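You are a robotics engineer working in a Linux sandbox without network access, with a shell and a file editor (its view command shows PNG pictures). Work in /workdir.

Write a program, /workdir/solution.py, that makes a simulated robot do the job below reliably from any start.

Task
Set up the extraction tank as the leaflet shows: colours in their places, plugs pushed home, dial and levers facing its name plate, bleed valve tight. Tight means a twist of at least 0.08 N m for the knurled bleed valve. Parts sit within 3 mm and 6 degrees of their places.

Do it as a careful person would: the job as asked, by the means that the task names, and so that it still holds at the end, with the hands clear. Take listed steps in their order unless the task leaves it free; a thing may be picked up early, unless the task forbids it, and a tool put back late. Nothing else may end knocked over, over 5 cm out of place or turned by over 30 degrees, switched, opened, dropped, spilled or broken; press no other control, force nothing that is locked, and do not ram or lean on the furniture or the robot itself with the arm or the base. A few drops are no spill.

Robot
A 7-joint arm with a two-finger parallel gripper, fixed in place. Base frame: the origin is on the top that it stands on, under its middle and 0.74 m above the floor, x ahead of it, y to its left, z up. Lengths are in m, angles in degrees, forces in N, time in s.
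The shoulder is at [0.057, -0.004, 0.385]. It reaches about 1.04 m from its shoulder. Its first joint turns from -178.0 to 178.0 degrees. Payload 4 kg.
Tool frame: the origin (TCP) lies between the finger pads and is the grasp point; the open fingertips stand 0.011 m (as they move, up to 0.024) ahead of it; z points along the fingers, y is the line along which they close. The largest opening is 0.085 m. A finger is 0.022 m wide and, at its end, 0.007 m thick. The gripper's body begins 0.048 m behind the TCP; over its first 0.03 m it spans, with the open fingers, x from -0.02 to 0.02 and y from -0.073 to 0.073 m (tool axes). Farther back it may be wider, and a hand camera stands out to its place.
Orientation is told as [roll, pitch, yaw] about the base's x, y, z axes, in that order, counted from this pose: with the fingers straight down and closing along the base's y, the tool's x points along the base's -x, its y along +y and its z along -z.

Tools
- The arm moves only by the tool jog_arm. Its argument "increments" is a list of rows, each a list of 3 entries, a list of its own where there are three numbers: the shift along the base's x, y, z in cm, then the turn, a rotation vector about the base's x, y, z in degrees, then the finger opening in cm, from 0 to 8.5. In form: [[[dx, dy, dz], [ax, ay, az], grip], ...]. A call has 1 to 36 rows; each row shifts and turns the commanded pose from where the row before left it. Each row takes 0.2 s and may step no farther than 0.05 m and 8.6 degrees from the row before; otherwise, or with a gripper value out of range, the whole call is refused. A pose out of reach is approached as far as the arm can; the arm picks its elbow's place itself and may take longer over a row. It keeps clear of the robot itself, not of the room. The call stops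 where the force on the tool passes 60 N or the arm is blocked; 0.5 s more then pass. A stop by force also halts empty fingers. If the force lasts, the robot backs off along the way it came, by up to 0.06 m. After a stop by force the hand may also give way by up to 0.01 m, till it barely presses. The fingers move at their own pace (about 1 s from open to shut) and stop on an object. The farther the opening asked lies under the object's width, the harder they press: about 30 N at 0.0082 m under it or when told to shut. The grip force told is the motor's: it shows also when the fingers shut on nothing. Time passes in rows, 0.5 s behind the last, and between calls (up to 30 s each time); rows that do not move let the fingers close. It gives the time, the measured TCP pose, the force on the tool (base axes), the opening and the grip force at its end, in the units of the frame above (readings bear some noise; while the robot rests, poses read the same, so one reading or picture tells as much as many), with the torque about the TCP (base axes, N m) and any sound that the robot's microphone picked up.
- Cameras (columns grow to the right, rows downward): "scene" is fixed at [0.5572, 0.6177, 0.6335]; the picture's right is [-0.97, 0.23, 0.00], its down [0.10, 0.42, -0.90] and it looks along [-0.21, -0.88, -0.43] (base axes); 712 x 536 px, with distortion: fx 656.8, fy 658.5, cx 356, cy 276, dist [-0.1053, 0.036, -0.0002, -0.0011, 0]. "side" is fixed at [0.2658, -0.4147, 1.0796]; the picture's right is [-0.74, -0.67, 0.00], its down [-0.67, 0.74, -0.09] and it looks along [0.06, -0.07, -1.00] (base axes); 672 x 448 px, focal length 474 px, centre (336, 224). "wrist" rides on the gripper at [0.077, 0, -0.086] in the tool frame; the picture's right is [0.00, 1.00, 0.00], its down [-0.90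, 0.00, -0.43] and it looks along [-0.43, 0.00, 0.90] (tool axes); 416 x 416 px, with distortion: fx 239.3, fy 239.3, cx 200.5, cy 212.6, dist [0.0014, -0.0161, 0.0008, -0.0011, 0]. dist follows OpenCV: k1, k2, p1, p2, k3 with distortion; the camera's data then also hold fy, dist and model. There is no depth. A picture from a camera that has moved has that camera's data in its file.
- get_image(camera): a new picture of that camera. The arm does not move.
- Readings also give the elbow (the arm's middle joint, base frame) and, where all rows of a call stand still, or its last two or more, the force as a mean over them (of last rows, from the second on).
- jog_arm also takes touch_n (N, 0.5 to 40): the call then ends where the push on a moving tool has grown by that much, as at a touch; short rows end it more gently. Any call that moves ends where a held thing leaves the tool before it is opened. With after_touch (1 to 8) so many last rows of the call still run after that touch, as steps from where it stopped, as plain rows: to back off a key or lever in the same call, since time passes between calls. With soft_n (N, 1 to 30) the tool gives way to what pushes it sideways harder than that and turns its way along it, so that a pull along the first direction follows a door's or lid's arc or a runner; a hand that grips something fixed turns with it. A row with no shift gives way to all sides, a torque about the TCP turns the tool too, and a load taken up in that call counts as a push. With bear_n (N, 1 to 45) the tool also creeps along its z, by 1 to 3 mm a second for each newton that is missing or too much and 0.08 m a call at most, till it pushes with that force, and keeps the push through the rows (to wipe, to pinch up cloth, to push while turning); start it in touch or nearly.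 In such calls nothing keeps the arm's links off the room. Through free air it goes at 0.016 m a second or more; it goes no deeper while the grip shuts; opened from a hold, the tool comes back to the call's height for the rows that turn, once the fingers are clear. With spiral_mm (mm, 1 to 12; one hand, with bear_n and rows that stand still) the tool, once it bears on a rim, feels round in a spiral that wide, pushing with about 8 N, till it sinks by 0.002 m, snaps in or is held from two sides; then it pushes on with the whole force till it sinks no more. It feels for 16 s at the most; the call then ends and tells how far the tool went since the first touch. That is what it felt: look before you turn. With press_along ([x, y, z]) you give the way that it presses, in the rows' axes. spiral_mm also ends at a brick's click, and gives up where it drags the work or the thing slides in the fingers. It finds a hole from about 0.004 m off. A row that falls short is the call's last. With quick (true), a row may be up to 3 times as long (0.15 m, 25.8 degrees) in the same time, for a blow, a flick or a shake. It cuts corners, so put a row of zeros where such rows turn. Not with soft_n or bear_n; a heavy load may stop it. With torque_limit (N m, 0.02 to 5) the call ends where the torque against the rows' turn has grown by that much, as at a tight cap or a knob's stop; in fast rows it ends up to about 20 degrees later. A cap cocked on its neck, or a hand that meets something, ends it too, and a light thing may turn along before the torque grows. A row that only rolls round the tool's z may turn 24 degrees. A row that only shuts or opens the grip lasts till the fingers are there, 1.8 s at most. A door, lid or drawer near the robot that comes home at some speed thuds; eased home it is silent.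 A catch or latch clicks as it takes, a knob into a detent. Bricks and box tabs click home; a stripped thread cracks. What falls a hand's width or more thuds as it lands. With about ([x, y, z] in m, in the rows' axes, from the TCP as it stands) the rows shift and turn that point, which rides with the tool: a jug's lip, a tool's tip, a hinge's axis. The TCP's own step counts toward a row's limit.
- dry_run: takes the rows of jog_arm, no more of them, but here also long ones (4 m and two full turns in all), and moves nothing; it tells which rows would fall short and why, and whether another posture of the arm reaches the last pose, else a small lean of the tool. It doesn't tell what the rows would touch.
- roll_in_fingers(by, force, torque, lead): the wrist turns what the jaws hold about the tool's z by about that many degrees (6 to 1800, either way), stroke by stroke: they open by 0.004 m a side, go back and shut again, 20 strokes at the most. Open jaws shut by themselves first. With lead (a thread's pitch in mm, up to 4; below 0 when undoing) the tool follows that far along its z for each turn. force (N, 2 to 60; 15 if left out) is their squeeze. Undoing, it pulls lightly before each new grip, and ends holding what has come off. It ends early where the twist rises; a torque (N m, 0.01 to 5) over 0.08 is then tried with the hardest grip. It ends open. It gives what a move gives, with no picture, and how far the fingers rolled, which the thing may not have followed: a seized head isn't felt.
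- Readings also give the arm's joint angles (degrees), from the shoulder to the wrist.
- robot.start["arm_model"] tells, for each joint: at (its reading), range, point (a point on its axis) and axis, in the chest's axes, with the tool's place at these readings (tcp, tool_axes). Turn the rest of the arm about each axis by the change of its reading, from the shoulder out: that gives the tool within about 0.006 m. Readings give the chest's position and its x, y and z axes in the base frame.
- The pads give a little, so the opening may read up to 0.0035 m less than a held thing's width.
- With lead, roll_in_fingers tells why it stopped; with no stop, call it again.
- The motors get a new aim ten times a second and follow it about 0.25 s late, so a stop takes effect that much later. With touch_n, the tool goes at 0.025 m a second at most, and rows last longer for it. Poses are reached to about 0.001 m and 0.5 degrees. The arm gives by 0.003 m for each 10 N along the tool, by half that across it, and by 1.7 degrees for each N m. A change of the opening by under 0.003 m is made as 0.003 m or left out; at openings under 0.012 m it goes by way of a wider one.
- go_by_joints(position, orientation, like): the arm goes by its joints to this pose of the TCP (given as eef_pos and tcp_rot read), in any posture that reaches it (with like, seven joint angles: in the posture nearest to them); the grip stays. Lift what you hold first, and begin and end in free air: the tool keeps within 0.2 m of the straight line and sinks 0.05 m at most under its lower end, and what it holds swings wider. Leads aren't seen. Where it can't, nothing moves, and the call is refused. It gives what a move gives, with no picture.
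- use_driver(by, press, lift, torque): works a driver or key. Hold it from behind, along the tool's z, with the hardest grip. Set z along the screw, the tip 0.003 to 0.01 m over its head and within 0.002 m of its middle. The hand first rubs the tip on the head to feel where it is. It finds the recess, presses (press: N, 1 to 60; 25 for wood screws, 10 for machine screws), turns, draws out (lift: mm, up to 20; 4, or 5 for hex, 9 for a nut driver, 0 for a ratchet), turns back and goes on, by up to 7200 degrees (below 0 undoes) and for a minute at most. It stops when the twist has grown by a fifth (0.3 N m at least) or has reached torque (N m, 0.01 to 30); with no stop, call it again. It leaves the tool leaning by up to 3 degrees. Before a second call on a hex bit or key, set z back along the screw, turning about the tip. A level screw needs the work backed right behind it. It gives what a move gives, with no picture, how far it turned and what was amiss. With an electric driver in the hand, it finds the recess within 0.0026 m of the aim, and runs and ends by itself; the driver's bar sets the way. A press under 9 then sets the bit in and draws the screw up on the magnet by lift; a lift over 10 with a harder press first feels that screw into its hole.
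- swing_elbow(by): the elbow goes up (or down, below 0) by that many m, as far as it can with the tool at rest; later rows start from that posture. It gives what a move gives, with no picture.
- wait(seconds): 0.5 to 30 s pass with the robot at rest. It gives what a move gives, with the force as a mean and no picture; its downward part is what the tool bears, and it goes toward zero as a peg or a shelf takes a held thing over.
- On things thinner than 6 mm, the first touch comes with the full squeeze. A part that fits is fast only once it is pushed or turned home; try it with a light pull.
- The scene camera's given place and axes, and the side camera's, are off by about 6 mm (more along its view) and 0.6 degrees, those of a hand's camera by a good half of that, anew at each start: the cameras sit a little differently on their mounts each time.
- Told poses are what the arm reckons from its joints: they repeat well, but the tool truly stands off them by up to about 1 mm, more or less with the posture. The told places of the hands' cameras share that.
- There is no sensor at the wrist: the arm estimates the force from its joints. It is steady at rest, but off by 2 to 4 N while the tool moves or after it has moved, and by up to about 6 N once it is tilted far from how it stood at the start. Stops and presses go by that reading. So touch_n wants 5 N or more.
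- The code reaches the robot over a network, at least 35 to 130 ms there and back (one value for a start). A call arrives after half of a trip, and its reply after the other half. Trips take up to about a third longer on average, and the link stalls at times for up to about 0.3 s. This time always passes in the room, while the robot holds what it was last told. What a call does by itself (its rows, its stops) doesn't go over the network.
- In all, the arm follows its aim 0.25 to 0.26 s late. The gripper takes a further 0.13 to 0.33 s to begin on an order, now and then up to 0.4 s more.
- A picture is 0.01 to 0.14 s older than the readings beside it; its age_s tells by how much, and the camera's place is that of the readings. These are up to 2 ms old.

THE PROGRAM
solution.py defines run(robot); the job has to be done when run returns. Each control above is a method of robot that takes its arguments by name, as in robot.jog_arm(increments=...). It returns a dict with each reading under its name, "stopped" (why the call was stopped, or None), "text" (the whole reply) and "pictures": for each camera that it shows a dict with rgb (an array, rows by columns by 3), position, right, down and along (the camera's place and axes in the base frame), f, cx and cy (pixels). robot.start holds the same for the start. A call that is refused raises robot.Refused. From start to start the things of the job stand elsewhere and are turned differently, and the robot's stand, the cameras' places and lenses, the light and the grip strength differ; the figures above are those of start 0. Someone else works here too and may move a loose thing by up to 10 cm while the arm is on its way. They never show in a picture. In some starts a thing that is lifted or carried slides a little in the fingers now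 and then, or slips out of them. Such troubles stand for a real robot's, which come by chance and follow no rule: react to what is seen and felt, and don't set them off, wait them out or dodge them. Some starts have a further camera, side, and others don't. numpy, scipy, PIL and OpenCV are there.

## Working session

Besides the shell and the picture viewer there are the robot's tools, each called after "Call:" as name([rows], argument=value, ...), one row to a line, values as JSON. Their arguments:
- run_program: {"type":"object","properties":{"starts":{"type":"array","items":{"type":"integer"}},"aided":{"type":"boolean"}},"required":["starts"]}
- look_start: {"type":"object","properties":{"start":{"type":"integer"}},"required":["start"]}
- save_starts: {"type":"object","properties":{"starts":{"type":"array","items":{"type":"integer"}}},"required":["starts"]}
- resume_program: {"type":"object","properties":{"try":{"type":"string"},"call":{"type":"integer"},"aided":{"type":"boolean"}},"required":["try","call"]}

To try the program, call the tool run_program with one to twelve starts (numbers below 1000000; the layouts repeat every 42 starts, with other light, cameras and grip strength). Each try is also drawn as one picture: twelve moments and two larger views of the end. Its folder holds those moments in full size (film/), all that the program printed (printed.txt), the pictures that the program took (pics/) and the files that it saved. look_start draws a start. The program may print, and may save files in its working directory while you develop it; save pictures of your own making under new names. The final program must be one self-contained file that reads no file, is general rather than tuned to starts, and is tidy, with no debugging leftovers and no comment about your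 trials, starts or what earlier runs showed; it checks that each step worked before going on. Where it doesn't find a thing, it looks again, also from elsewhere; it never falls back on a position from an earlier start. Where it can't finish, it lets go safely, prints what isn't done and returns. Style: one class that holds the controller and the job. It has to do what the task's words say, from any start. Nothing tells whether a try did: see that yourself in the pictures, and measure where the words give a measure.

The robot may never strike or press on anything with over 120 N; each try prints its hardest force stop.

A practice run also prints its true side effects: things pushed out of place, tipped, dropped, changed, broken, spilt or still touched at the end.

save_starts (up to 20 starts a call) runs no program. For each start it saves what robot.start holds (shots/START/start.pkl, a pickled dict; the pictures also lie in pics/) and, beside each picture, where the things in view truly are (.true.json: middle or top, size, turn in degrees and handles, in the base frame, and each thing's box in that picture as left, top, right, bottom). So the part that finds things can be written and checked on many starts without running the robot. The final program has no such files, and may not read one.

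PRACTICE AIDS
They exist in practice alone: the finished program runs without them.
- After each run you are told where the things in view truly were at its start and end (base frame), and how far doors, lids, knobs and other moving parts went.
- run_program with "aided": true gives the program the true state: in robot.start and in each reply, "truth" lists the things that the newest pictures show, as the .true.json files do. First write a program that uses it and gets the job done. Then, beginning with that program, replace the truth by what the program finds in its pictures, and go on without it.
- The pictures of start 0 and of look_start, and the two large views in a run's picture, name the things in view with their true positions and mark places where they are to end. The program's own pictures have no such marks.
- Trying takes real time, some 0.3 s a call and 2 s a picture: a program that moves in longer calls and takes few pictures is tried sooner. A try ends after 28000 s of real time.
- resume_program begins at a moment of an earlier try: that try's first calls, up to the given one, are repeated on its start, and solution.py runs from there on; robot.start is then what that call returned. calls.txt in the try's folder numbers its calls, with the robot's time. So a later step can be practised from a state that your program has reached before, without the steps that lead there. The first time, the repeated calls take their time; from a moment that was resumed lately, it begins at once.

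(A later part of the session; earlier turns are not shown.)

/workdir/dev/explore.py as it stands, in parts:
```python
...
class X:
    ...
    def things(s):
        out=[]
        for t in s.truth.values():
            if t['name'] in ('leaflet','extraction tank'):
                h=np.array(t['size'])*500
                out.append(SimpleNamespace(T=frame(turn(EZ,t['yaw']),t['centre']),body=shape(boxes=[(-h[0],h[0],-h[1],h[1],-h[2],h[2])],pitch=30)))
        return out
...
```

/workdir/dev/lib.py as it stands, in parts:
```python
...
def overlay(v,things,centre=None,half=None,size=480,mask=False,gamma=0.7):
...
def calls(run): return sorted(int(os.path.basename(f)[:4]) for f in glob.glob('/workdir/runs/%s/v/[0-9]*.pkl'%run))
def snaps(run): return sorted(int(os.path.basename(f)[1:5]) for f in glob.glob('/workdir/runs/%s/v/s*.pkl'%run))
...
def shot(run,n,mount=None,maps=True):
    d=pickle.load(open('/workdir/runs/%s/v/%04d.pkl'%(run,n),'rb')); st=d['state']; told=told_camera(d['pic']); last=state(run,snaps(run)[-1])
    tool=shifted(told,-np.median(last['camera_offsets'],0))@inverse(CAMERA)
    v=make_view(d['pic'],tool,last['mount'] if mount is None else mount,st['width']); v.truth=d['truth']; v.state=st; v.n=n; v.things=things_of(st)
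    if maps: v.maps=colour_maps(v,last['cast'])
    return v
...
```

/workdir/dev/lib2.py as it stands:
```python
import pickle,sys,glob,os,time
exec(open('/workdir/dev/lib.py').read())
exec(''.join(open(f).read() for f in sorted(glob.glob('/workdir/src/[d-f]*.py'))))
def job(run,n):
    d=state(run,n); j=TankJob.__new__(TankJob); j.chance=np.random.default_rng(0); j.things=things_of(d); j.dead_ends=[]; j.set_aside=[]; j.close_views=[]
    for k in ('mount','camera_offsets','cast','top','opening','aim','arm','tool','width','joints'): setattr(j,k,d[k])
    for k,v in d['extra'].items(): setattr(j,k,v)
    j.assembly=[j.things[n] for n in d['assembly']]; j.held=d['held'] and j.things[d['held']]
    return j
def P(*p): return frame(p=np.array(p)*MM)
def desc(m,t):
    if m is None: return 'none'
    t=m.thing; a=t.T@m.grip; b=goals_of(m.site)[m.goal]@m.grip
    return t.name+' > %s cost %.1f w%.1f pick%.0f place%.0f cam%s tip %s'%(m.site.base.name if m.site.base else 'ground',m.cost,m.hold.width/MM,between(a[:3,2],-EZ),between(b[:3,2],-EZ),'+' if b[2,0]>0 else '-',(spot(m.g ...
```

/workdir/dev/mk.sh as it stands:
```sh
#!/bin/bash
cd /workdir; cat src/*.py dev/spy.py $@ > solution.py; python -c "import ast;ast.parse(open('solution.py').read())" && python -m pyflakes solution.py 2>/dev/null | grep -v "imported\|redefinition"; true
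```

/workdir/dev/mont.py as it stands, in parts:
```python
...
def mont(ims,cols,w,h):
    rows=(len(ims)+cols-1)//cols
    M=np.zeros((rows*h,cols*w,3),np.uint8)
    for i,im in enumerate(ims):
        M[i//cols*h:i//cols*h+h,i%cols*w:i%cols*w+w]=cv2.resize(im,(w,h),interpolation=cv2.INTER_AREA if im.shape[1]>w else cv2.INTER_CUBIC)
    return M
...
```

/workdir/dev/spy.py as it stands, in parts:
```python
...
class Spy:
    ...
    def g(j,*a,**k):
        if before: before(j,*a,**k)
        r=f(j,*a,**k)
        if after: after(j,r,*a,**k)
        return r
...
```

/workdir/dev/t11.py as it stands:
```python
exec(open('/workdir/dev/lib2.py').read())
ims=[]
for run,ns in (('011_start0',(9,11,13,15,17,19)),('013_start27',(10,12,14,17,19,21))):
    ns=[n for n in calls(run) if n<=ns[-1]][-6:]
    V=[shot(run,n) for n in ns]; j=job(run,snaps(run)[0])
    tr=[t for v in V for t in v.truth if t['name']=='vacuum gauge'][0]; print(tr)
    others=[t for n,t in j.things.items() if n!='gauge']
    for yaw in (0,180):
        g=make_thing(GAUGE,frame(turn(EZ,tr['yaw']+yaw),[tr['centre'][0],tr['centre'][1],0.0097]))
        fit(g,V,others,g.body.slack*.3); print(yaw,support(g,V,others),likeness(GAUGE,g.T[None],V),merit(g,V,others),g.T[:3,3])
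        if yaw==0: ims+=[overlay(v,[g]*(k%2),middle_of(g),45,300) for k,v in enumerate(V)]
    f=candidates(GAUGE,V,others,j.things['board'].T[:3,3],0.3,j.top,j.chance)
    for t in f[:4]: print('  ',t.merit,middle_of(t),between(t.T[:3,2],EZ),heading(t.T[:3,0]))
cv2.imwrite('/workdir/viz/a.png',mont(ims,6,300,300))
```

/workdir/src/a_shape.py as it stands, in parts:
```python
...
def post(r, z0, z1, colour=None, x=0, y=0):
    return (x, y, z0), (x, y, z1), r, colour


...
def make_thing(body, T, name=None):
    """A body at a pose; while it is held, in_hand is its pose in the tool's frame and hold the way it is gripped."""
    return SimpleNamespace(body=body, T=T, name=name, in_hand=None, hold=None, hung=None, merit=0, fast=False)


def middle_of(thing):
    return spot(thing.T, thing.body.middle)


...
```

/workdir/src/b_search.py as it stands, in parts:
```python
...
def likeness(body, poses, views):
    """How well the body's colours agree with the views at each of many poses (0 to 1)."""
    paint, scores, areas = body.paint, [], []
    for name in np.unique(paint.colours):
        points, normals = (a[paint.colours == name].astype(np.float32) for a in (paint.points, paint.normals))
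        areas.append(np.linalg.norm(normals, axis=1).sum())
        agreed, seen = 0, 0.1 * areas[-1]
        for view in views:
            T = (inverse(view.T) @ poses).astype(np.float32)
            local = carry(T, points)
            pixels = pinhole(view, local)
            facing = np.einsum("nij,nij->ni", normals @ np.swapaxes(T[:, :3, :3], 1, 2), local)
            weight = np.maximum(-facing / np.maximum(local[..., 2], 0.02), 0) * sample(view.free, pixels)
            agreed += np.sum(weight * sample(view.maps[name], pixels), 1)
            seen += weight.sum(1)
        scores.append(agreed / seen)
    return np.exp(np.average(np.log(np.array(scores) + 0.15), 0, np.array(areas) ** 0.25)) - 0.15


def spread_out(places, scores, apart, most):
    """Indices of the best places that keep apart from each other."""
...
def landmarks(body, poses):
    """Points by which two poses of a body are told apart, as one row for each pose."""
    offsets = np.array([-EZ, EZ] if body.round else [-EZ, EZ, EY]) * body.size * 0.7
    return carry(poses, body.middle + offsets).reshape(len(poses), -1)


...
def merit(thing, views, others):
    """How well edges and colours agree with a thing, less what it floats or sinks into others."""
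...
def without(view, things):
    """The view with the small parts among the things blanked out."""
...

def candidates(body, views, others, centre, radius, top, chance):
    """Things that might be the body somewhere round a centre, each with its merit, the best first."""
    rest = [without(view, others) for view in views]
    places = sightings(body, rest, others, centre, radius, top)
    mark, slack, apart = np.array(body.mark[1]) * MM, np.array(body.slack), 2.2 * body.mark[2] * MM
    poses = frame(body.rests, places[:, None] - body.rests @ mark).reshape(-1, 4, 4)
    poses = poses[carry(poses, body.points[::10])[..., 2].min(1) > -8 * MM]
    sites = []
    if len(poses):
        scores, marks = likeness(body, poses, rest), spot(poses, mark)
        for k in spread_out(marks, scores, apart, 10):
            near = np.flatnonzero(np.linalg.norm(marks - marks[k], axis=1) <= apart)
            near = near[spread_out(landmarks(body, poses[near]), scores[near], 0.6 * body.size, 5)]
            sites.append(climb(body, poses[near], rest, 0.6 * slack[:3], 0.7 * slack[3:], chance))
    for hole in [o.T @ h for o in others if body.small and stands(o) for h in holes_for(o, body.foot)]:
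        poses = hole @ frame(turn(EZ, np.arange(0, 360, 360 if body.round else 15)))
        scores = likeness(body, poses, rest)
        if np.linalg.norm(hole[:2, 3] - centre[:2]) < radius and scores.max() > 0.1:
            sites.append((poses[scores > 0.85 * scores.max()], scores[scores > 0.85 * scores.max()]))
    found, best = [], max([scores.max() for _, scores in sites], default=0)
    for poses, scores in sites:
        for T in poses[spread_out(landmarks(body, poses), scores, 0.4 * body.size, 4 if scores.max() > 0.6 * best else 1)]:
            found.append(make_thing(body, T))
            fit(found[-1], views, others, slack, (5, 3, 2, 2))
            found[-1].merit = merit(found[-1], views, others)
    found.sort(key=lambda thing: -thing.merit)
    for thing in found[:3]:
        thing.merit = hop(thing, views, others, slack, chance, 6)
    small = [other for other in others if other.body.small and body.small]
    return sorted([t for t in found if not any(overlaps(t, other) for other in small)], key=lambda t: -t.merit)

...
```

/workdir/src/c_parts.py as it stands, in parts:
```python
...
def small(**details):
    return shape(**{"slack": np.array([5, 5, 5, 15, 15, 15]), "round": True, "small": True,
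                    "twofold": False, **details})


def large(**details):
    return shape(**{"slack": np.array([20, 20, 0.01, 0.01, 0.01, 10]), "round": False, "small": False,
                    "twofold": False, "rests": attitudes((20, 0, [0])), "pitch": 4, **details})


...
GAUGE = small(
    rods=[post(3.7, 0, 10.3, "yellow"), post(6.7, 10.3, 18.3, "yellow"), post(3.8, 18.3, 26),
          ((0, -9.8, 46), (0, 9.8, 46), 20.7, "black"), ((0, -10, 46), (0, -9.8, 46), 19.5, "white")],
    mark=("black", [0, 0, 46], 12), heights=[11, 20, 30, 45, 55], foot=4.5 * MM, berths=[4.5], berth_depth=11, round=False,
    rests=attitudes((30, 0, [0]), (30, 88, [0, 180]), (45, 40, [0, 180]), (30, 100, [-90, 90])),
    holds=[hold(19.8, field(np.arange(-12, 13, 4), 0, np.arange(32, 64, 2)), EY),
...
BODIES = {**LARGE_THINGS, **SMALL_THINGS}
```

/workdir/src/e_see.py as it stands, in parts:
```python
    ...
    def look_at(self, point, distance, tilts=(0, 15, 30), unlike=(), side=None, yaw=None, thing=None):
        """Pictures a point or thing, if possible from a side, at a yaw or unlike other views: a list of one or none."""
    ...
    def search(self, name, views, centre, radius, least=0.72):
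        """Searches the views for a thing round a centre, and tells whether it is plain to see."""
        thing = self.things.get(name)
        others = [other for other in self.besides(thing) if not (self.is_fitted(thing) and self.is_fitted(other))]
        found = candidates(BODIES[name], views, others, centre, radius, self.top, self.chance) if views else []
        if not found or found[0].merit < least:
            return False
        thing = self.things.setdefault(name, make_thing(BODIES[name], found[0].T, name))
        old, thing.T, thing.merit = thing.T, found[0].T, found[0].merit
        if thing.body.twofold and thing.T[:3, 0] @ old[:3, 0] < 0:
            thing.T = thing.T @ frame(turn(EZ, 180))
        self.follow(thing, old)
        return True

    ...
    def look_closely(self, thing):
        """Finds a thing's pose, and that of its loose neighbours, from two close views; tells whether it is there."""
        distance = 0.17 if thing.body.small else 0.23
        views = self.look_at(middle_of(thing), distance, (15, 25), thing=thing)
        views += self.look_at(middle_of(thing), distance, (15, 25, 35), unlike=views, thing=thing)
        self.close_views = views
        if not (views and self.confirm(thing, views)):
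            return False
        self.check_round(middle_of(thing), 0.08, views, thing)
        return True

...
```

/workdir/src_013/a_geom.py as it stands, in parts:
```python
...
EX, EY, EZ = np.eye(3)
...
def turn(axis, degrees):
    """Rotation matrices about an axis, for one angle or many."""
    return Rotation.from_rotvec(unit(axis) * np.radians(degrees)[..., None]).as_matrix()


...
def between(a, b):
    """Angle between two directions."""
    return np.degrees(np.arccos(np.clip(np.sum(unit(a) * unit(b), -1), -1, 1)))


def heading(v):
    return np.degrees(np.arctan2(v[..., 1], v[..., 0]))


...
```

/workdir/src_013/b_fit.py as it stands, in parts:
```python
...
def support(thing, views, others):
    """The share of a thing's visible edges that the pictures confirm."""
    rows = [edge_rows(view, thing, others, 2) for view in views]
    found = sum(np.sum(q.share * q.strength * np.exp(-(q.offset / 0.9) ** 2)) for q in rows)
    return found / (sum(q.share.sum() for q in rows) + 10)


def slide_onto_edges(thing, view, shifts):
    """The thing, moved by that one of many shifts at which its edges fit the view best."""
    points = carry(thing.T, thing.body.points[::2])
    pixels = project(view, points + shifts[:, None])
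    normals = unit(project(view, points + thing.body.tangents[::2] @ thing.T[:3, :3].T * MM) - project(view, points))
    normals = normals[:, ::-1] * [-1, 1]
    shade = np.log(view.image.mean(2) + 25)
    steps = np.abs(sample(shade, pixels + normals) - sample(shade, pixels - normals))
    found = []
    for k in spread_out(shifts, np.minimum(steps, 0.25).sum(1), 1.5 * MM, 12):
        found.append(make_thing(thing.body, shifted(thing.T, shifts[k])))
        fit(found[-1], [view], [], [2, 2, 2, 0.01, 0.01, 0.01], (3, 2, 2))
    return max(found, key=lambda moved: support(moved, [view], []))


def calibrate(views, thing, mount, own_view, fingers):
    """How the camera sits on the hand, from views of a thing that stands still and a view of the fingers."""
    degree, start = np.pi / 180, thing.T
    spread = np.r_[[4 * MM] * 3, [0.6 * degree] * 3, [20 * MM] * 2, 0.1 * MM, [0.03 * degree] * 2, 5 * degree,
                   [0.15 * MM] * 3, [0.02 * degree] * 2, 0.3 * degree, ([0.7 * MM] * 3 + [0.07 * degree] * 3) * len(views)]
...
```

View /workdir/viz/a.png

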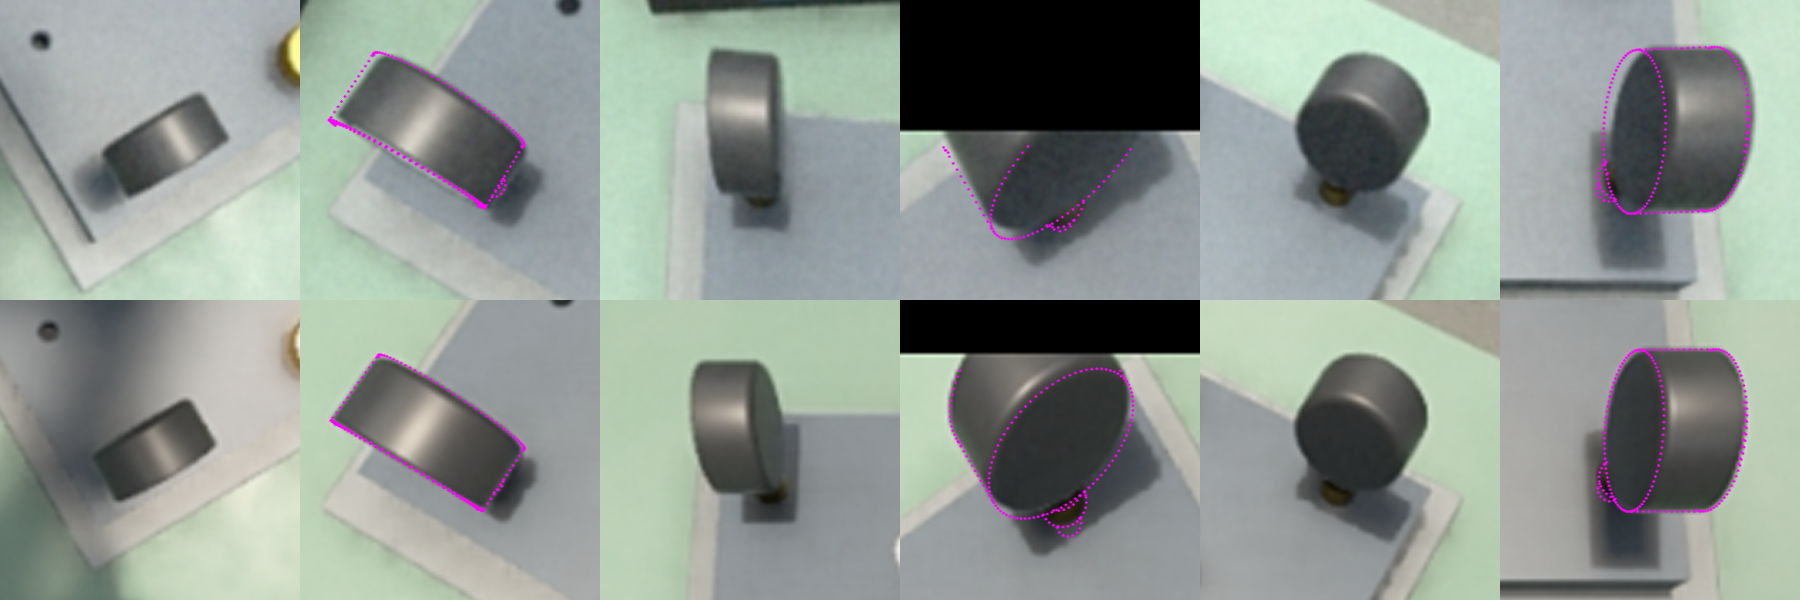

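```bash
cd /workdir; export OMP_NUM_THREADS=1; python - <<'EOF'
def sub(f,a,b):
    s=open(f).read(); assert s.count(a)==1,(f,a); open(f,'w').write(s.replace(a,b))
sub('src/b_search.py','''        agreed, seen = 0, 0.1 * areas[-1]
''','''        agreed, seen = 0.05 * areas[-1] * (name in body.shy), 0.1 * areas[-1]
''')
sub('src/c_parts.py','''"twofold": False, **details''','''"twofold": False, "shy": (), **details''')
sub('src/c_parts.py','''"twofold": False, "rests"''','''"twofold": False, "shy": (), "rests"''')
sub('src/c_parts.py','''    rods=[post(3.7, 0, 10.3, "yellow"), post(6.7, 10.3, 18.3, "yellow"), post(3.8, 18.3, 26),
          ((0, -9.8, 46), (0, 9.8, 46), 20.7, "black"), ((0, -10, 46), (0, -9.8, 46), 19.5, "white")],
''','''    rods=[post(3.7, 0, 10.3), post(6.7, 10.3, 18.3), post(3.8, 18.3, 26),
          ((0, -9.8, 46), (0, 9.8, 46), 20.7, "black"), ((0, -10, 46), (0, -9.8, 46), 19.5, "white")],
    patches=[(r * n + z * EZ, 40 * (n - EZ), "yellow") for r, z in ((3.7, 6), (6.7, 14))
             for n in turn(EZ, np.arange(0, 360, 45)) @ EX], shy=("white", "yellow"),
''')
sub('src/e_see.py','''        views = self.look_at(middle_of(thing), distance, (15, 25), thing=thing)
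''','''        front = 2 * EZ - thing.T[:3, 1] if thing.body is GAUGE else None
        views = self.look_at(middle_of(thing), distance, (15, 25), side=front, thing=thing)
''')
EOF
python dev/t11.py; cat > dev/t12.py <<'EOF'
exec(open('/workdir/dev/lib2.py').read())
for run in ('011_start21','012_start2','013_start2'):
    s=snaps(run)[0]; V=[shot(run,n) for n in [n for n in calls(run) if n<=s][3:9]]; j=job(run,s)
    tr=[t for v in V for t in v.truth if t['name']=='vacuum gauge'][0]; print(tr)
    others=[t for n,t in j.things.items() if n!='gauge']
    f=candidates(GAUGE,V,others,j.things['board'].T[:3,3],0.3,j.top,j.chance)
    for t in f[:4]: print('  ',t.merit,middle_of(t),between(t.T[:3,2],EZ),heading(t.T[:3,0]),t.T[2,1])
EOF
python dev/t12.py
```

```text
{'name': 'vacuum gauge', 'centre': [0.34, -0.31, 0.043], 'size': [0.042, 0.02, 0.067], 'yaw': 90.0, 'tilt': 0, 'foot_top_z': [0.009, 0.076]}
0 0.5343737481172017 [0.5668] 0.8744256375367574 [ 0.3396 -0.3107  0.012 ]
180 0.4776865332026673 [0.3402] 0.68181259321167 [ 0.3392 -0.3106  0.0122]
   0.873067073547423 [ 0.3395 -0.3104  0.0451] 0.8375753761873665 92.74433392668325
   0.8508842210818685 [ 0.3395 -0.3095  0.0449] 2.940498938475203 93.15774177350872
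   0.5126233686611001 [ 0.3392 -0.3093  0.0429] 3.953571252002617 44.66038705250448
   0.5100552129878779 [ 0.3553 -0.3075  0.0296] 25.909947790681866 99.96479215449604
{'name': 'vacuum gauge', 'centre': [0.41, 0.39, 0.043], 'size': [0.042, 0.02, 0.067], 'yaw': -180.0, 'tilt': 0, 'foot_top_z': [0.009, 0.076]}
0 0.7035582102404805 [0.5813] 1.052340660201189 [0.4099 0.3911 0.0094]
180 0.5948370074695106 [0.3512] 0.8055791979497429 [0.4097 0.3907 0.01  ]
   1.0466055456192314 [0.4097 0.391  0.043 ] 0.4172518199616255 179.73287057464364
   1.0456011024244423 [0.41   0.3912 0.0427] 1.4221248881230322 -179.64648589738434
   1.0212231439940314 [0.4101 0.3916 0.0429] 2.258498119585303 -179.39549788575192
   0.5245747313380932 [0.4101 0.3899 0.0419] 1.7009875864816095 -152.45643456167343
{'name': 'vacuum gauge', 'centre': [0.551, 0.025, 0.017], 'size': [0.042, 0.02, 0.067], 'yaw': -129.0, 'tilt': 71, 'foot_top_z': [-0.014, 0.048]}
   1.1557302968645247 [0.5514 0.0254 0.0184] 75.24196902966062 -131.48915785823635 0.014258368190786925
   0.7334455751087253 [ 0.6004 -0.1931  0.037 ] 97.72559581908703 -138.4098032070987 0.1818164822619578
   0.7324941307869837 [0.57   0.0493 0.017 ] 71.16207670219812 -129.44164107454588 0.0002734744700260595
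   0.6941871960940375 [ 0.5941 -0.1886  0.0336] 74.18873321139588 -43.78457409391757 0.21192640296956874
{'name': 'vacuum gauge', 'centre': [0.373, 0.486, 0.014], 'size': [0.042, 0.02, 0.067], 'yaw': -117.0, 'tilt': 94, 'foot_top_z': [-0.001, 0.03]}
   0.6248996856976032 [0.3732 0.4858 0.0151] 91.47767804660229 0.3468716783170237 -0.010098195192226957
   0.5762147266430011 [0.374  0.4882 0.0125] 99.54063332786347 -110.9147364361531 0.806216649499569
   0.5489995799236165 [0.6017 0.3983 0.0421] 93.5219534193588 -132.78240286680736 0.369941832088521
   0.4759785286862309 [0.5662 0.2717 0.0197] 119.86615298738414 -111.80879456020143 0.8669773361536227
{'name': 'vacuum gauge', 'centre': [0.373, 0.486, 0.014], 'size': [0.042, 0.02, 0.067], 'yaw': -117.0, 'tilt': 94, 'foot_top_z': [-0.001, 0.03]}
   1.1074115195759995 [0.3738 0.4872 0.0137] 95.88330169660989 -117.28159276170342 0.9790621574746684
   1.1065667922021027 [0.3737 0.4873 0.0137] 96.2761491295642 -117.30605762756045 0.9785109696444588
   1.079643829002955 [0.3734 0.4873 0.0136] 97.28296621083558 -117.75311560756569 0.9789798018354993
   0.7437619755344673 [0.3604 0.5042 0.0091] 71.89446264593644 8.921456391877907 0.9481707080250349
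```

```bash
cd /workdir; export OMP_NUM_THREADS=1; cat > dev/t12.py <<'EOF'
exec(open('/workdir/dev/lib2.py').read())
ims=[]
for run in ('012_start2','013_start2'):
    s=snaps(run)[0]; V=[shot(run,n) for n in [n for n in calls(run) if n<=s][3:9]]; j=job(run,s)
    others=[t for n,t in j.things.items() if n!='gauge']; g=j.things['gauge']
    print(support(g,V,others),likeness(GAUGE,g.T[None],V),merit(g,V,others),likeness(GAUGE,g.T[None],[without(v,others) for v in V]))
    for seed in range(4):
        f=candidates(GAUGE,V,others,j.things['board'].T[:3,3],0.3,j.top,np.random.default_rng(seed))
        for t in f[:1]: print('  ',t.merit,likeness(GAUGE,t.T[None],V),middle_of(t),between(t.T[:3,2],EZ),heading(t.T[:3,0]),t.T[2,1])
    for v in V[:3]:
        ims.append(overlay(v,[],middle_of(g),45,300)); w=SimpleNamespace(**vars(v)); w.image=255*np.dstack([v.maps['yellow'],v.maps['black'],v.maps['white']]); ims.append(overlay(w,[g],middle_of(g),45,300))
cv2.imwrite('/workdir/viz/a.png',mont(ims,6,300,300))
EOF
python dev/t12.py
```

```text
0.6427400061386972 [0.6765] 1.038780883055175 [0.6765]
   0.6248996856976032 [0.6723] [0.3732 0.4858 0.0151] 91.47767804660229 0.3468716783170237 -0.010098195192226957
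   0.8974489924922108 [0.6327] [0.3749 0.4888 0.0125] 88.95939991582831 -107.33551263044312 0.9766800431901467
   1.1012351606331343 [0.6781] [0.3738 0.4873 0.0137] 95.53628312769004 -116.86969873423149 0.9792353172705935
   1.0919820770701725 [0.673] [0.3737 0.4873 0.014 ] 96.23029727377732 -117.3646302668801 0.9760473141776018
0.6636499766885386 [0.6854] 1.074892431932603 [0.6856]
   1.1074115195759995 [0.6898] [0.3738 0.4872 0.0137] 95.88330169660989 -117.28159276170342 0.9790621574746684
   1.0916103889230717 [0.6822] [0.3739 0.4874 0.0136] 95.3766906509603 -116.232854949775 0.9791380394638023
   1.1088886160189428 [0.6906] [0.3737 0.4872 0.0137] 96.10468295961931 -117.47138787050258 0.9786733646705933
   1.1072965995130577 [0.6886] [0.3737 0.4872 0.0138] 96.17963111662004 -117.33515750129004 0.9784368521128827
```

```bash
cd /workdir; export OMP_NUM_THREADS=1; python - <<'EOF'
def sub(f,a,b):
    s=open(f).read(); assert s.count(a)==1,(f,a); open(f,'w').write(s.replace(a,b))
sub('src/b_search.py','0.05 * areas[-1] * (name in body.shy)','0.035 * areas[-1] * (name in body.shy)')
sub('src/b_search.py','def candidates(body, views, others, centre, radius, top, chance):','def candidates(body, views, others, centre, radius, top, chance, breadth):')
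sub('src/b_search.py','0.6 * body.size, 5)]','0.6 * body.size, breadth)]')
sub('src/b_search.py','''        for T in poses[spread_out(landmarks(body, poses), scores, 0.4 * body.size, 4 if scores.max() > 0.6 * best else 1)]:
''','''        most = breadth if scores.max() > 0.9 * best else 4 if scores.max() > 0.6 * best else 1
        for T in poses[spread_out(landmarks(body, poses), scores, 0.4 * body.size, most)]:
''')
sub('src/e_see.py','''        found = candidates(BODIES[name], views, others, centre, radius, self.top, self.chance) if views else []
        if not found or found[0].merit < least:
            return False
        thing = self.things.setdefault(name, make_thing(BODIES[name], found[0].T, name))
        old, thing.T, thing.merit = thing.T, found[0].T, found[0].merit
''','''        found = []
        for breadth in (5, 16) if views else ():
            found += candidates(BODIES[name], views, others, centre, radius, self.top, self.chance, breadth)[:1]
            if not found or not 0.4 < found[0].merit < 1:
                break
        best = max(found, key=lambda t: t.merit, default=None)
        if best is None or best.merit < least:
            return False
        thing = self.things.setdefault(name, make_thing(best.body, best.T, name))
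        old, thing.T, thing.merit = thing.T, best.T, best.merit
''')
EOF
cat > dev/t12.py <<'EOF'
exec(open('/workdir/dev/lib2.py').read())
for run in ('012_start2','011_start0','011_start21'):
    s=snaps(run)[0]; V=[shot(run,n) for n in [n for n in calls(run) if n<=s][3:9]]
    for seed in range(5):
        j=job(run,s); j.chance=np.random.default_rng(seed); j.things.pop('gauge',None); t0=time.time()
        r=j.search('gauge',V,j.things['board'].T[:3,3],0.3); t=j.things.get('gauge')
        print(r,'%.1fs'%(time.time()-t0),r and (t.merit,middle_of(t),between(t.T[:3,2],EZ),heading(t.T[:3,0]),t.T[2,1]))
EOF
python dev/t12.py; dev/mk.sh
```

```text
True 4.5s (np.float64(1.0606507741884932), array([0.3738, 0.4872, 0.0138]), np.float64(96.3530364638609), np.float64(-117.30587602120016), np.float64(0.9785226345914285))
True 4.5s (np.float64(1.0516162954455046), array([0.374 , 0.4873, 0.0136]), np.float64(95.21757414256079), np.float64(-116.58089037777891), np.float64(0.9791941187395529))
True 4.6s (np.float64(1.0642949375254338), array([0.3737, 0.4873, 0.0137]), np.float64(95.81925759584217), np.float64(-117.08182052413324), np.float64(0.979075188444014))
True 4.8s (np.float64(1.0634712216254423), array([0.3738, 0.4873, 0.0137]), np.float64(95.73791275162586), np.float64(-116.99023019219176), np.float64(0.9790982712231238))
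True 4.4s (np.float64(1.057545183537125), array([0.3738, 0.4874, 0.0136]), np.float64(96.90445093461234), np.float64(-117.60694881389759), np.float64(0.978984220539148))
True 12.9s (np.float64(0.8223302290077806), array([ 0.3395, -0.3104,  0.0451]), np.float64(0.8375753761873665), np.float64(92.74433392668325), np.float64(0.009360477942031317))
True 12.3s (np.float64(0.8223302290077806), array([ 0.3395, -0.3104,  0.0451]), np.float64(0.8375753761873665), np.float64(92.74433392668325), np.float64(0.009360477942031317))
True 13.2s (np.float64(0.8263709785516017), array([ 0.3395, -0.3104,  0.0452]), np.float64(0.8145646823714265), np.float64(92.73753443580179), np.float64(-0.0019474526079429422))
True 12.3s (np.float64(0.8243083894753755), array([ 0.3396, -0.3105,  0.0455]), np.float64(0.42453978471580106), np.float64(92.54188689513418), np.float64(-0.006100629238784439))
True 12.1s (np.float64(0.8247685895776385), array([ 0.3397, -0.3105,  0.0451]), np.float64(1.0698365606091058), np.float64(92.59457274825924), np.float64(-0.009334457255407075))
True 3.8s (np.float64(1.2211243313581672), array([0.5516, 0.0261, 0.0171]), np.float64(72.1672765274526), np.float64(-127.45532097797195), np.float64(-0.007743880822566017))
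True 3.8s (np.float64(1.2209542260839572), array([0.5516, 0.0261, 0.0174]), np.float64(71.77362030719446), np.float64(-128.866018300506), np.float64(-0.0004248500900757871))
True 3.8s (np.float64(1.225924218329359), array([0.5517, 0.0261, 0.0171]), np.float64(72.00072728022019), np.float64(-127.45514961692875), np.float64(-0.006309400143024117))
True 3.8s (np.float64(1.1988764639801692), array([0.5517, 0.0259, 0.0176]), np.float64(71.33611603318614), np.float64(-130.83283197158968), np.float64(0.00851392277365527))
True 3.9s (np.float64(1.1511014278738938), array([0.5514, 0.0258, 0.0185]), np.float64(78.15619821372593), np.float64(-127.39295603013659), np.float64(-0.005094843299129214))
```

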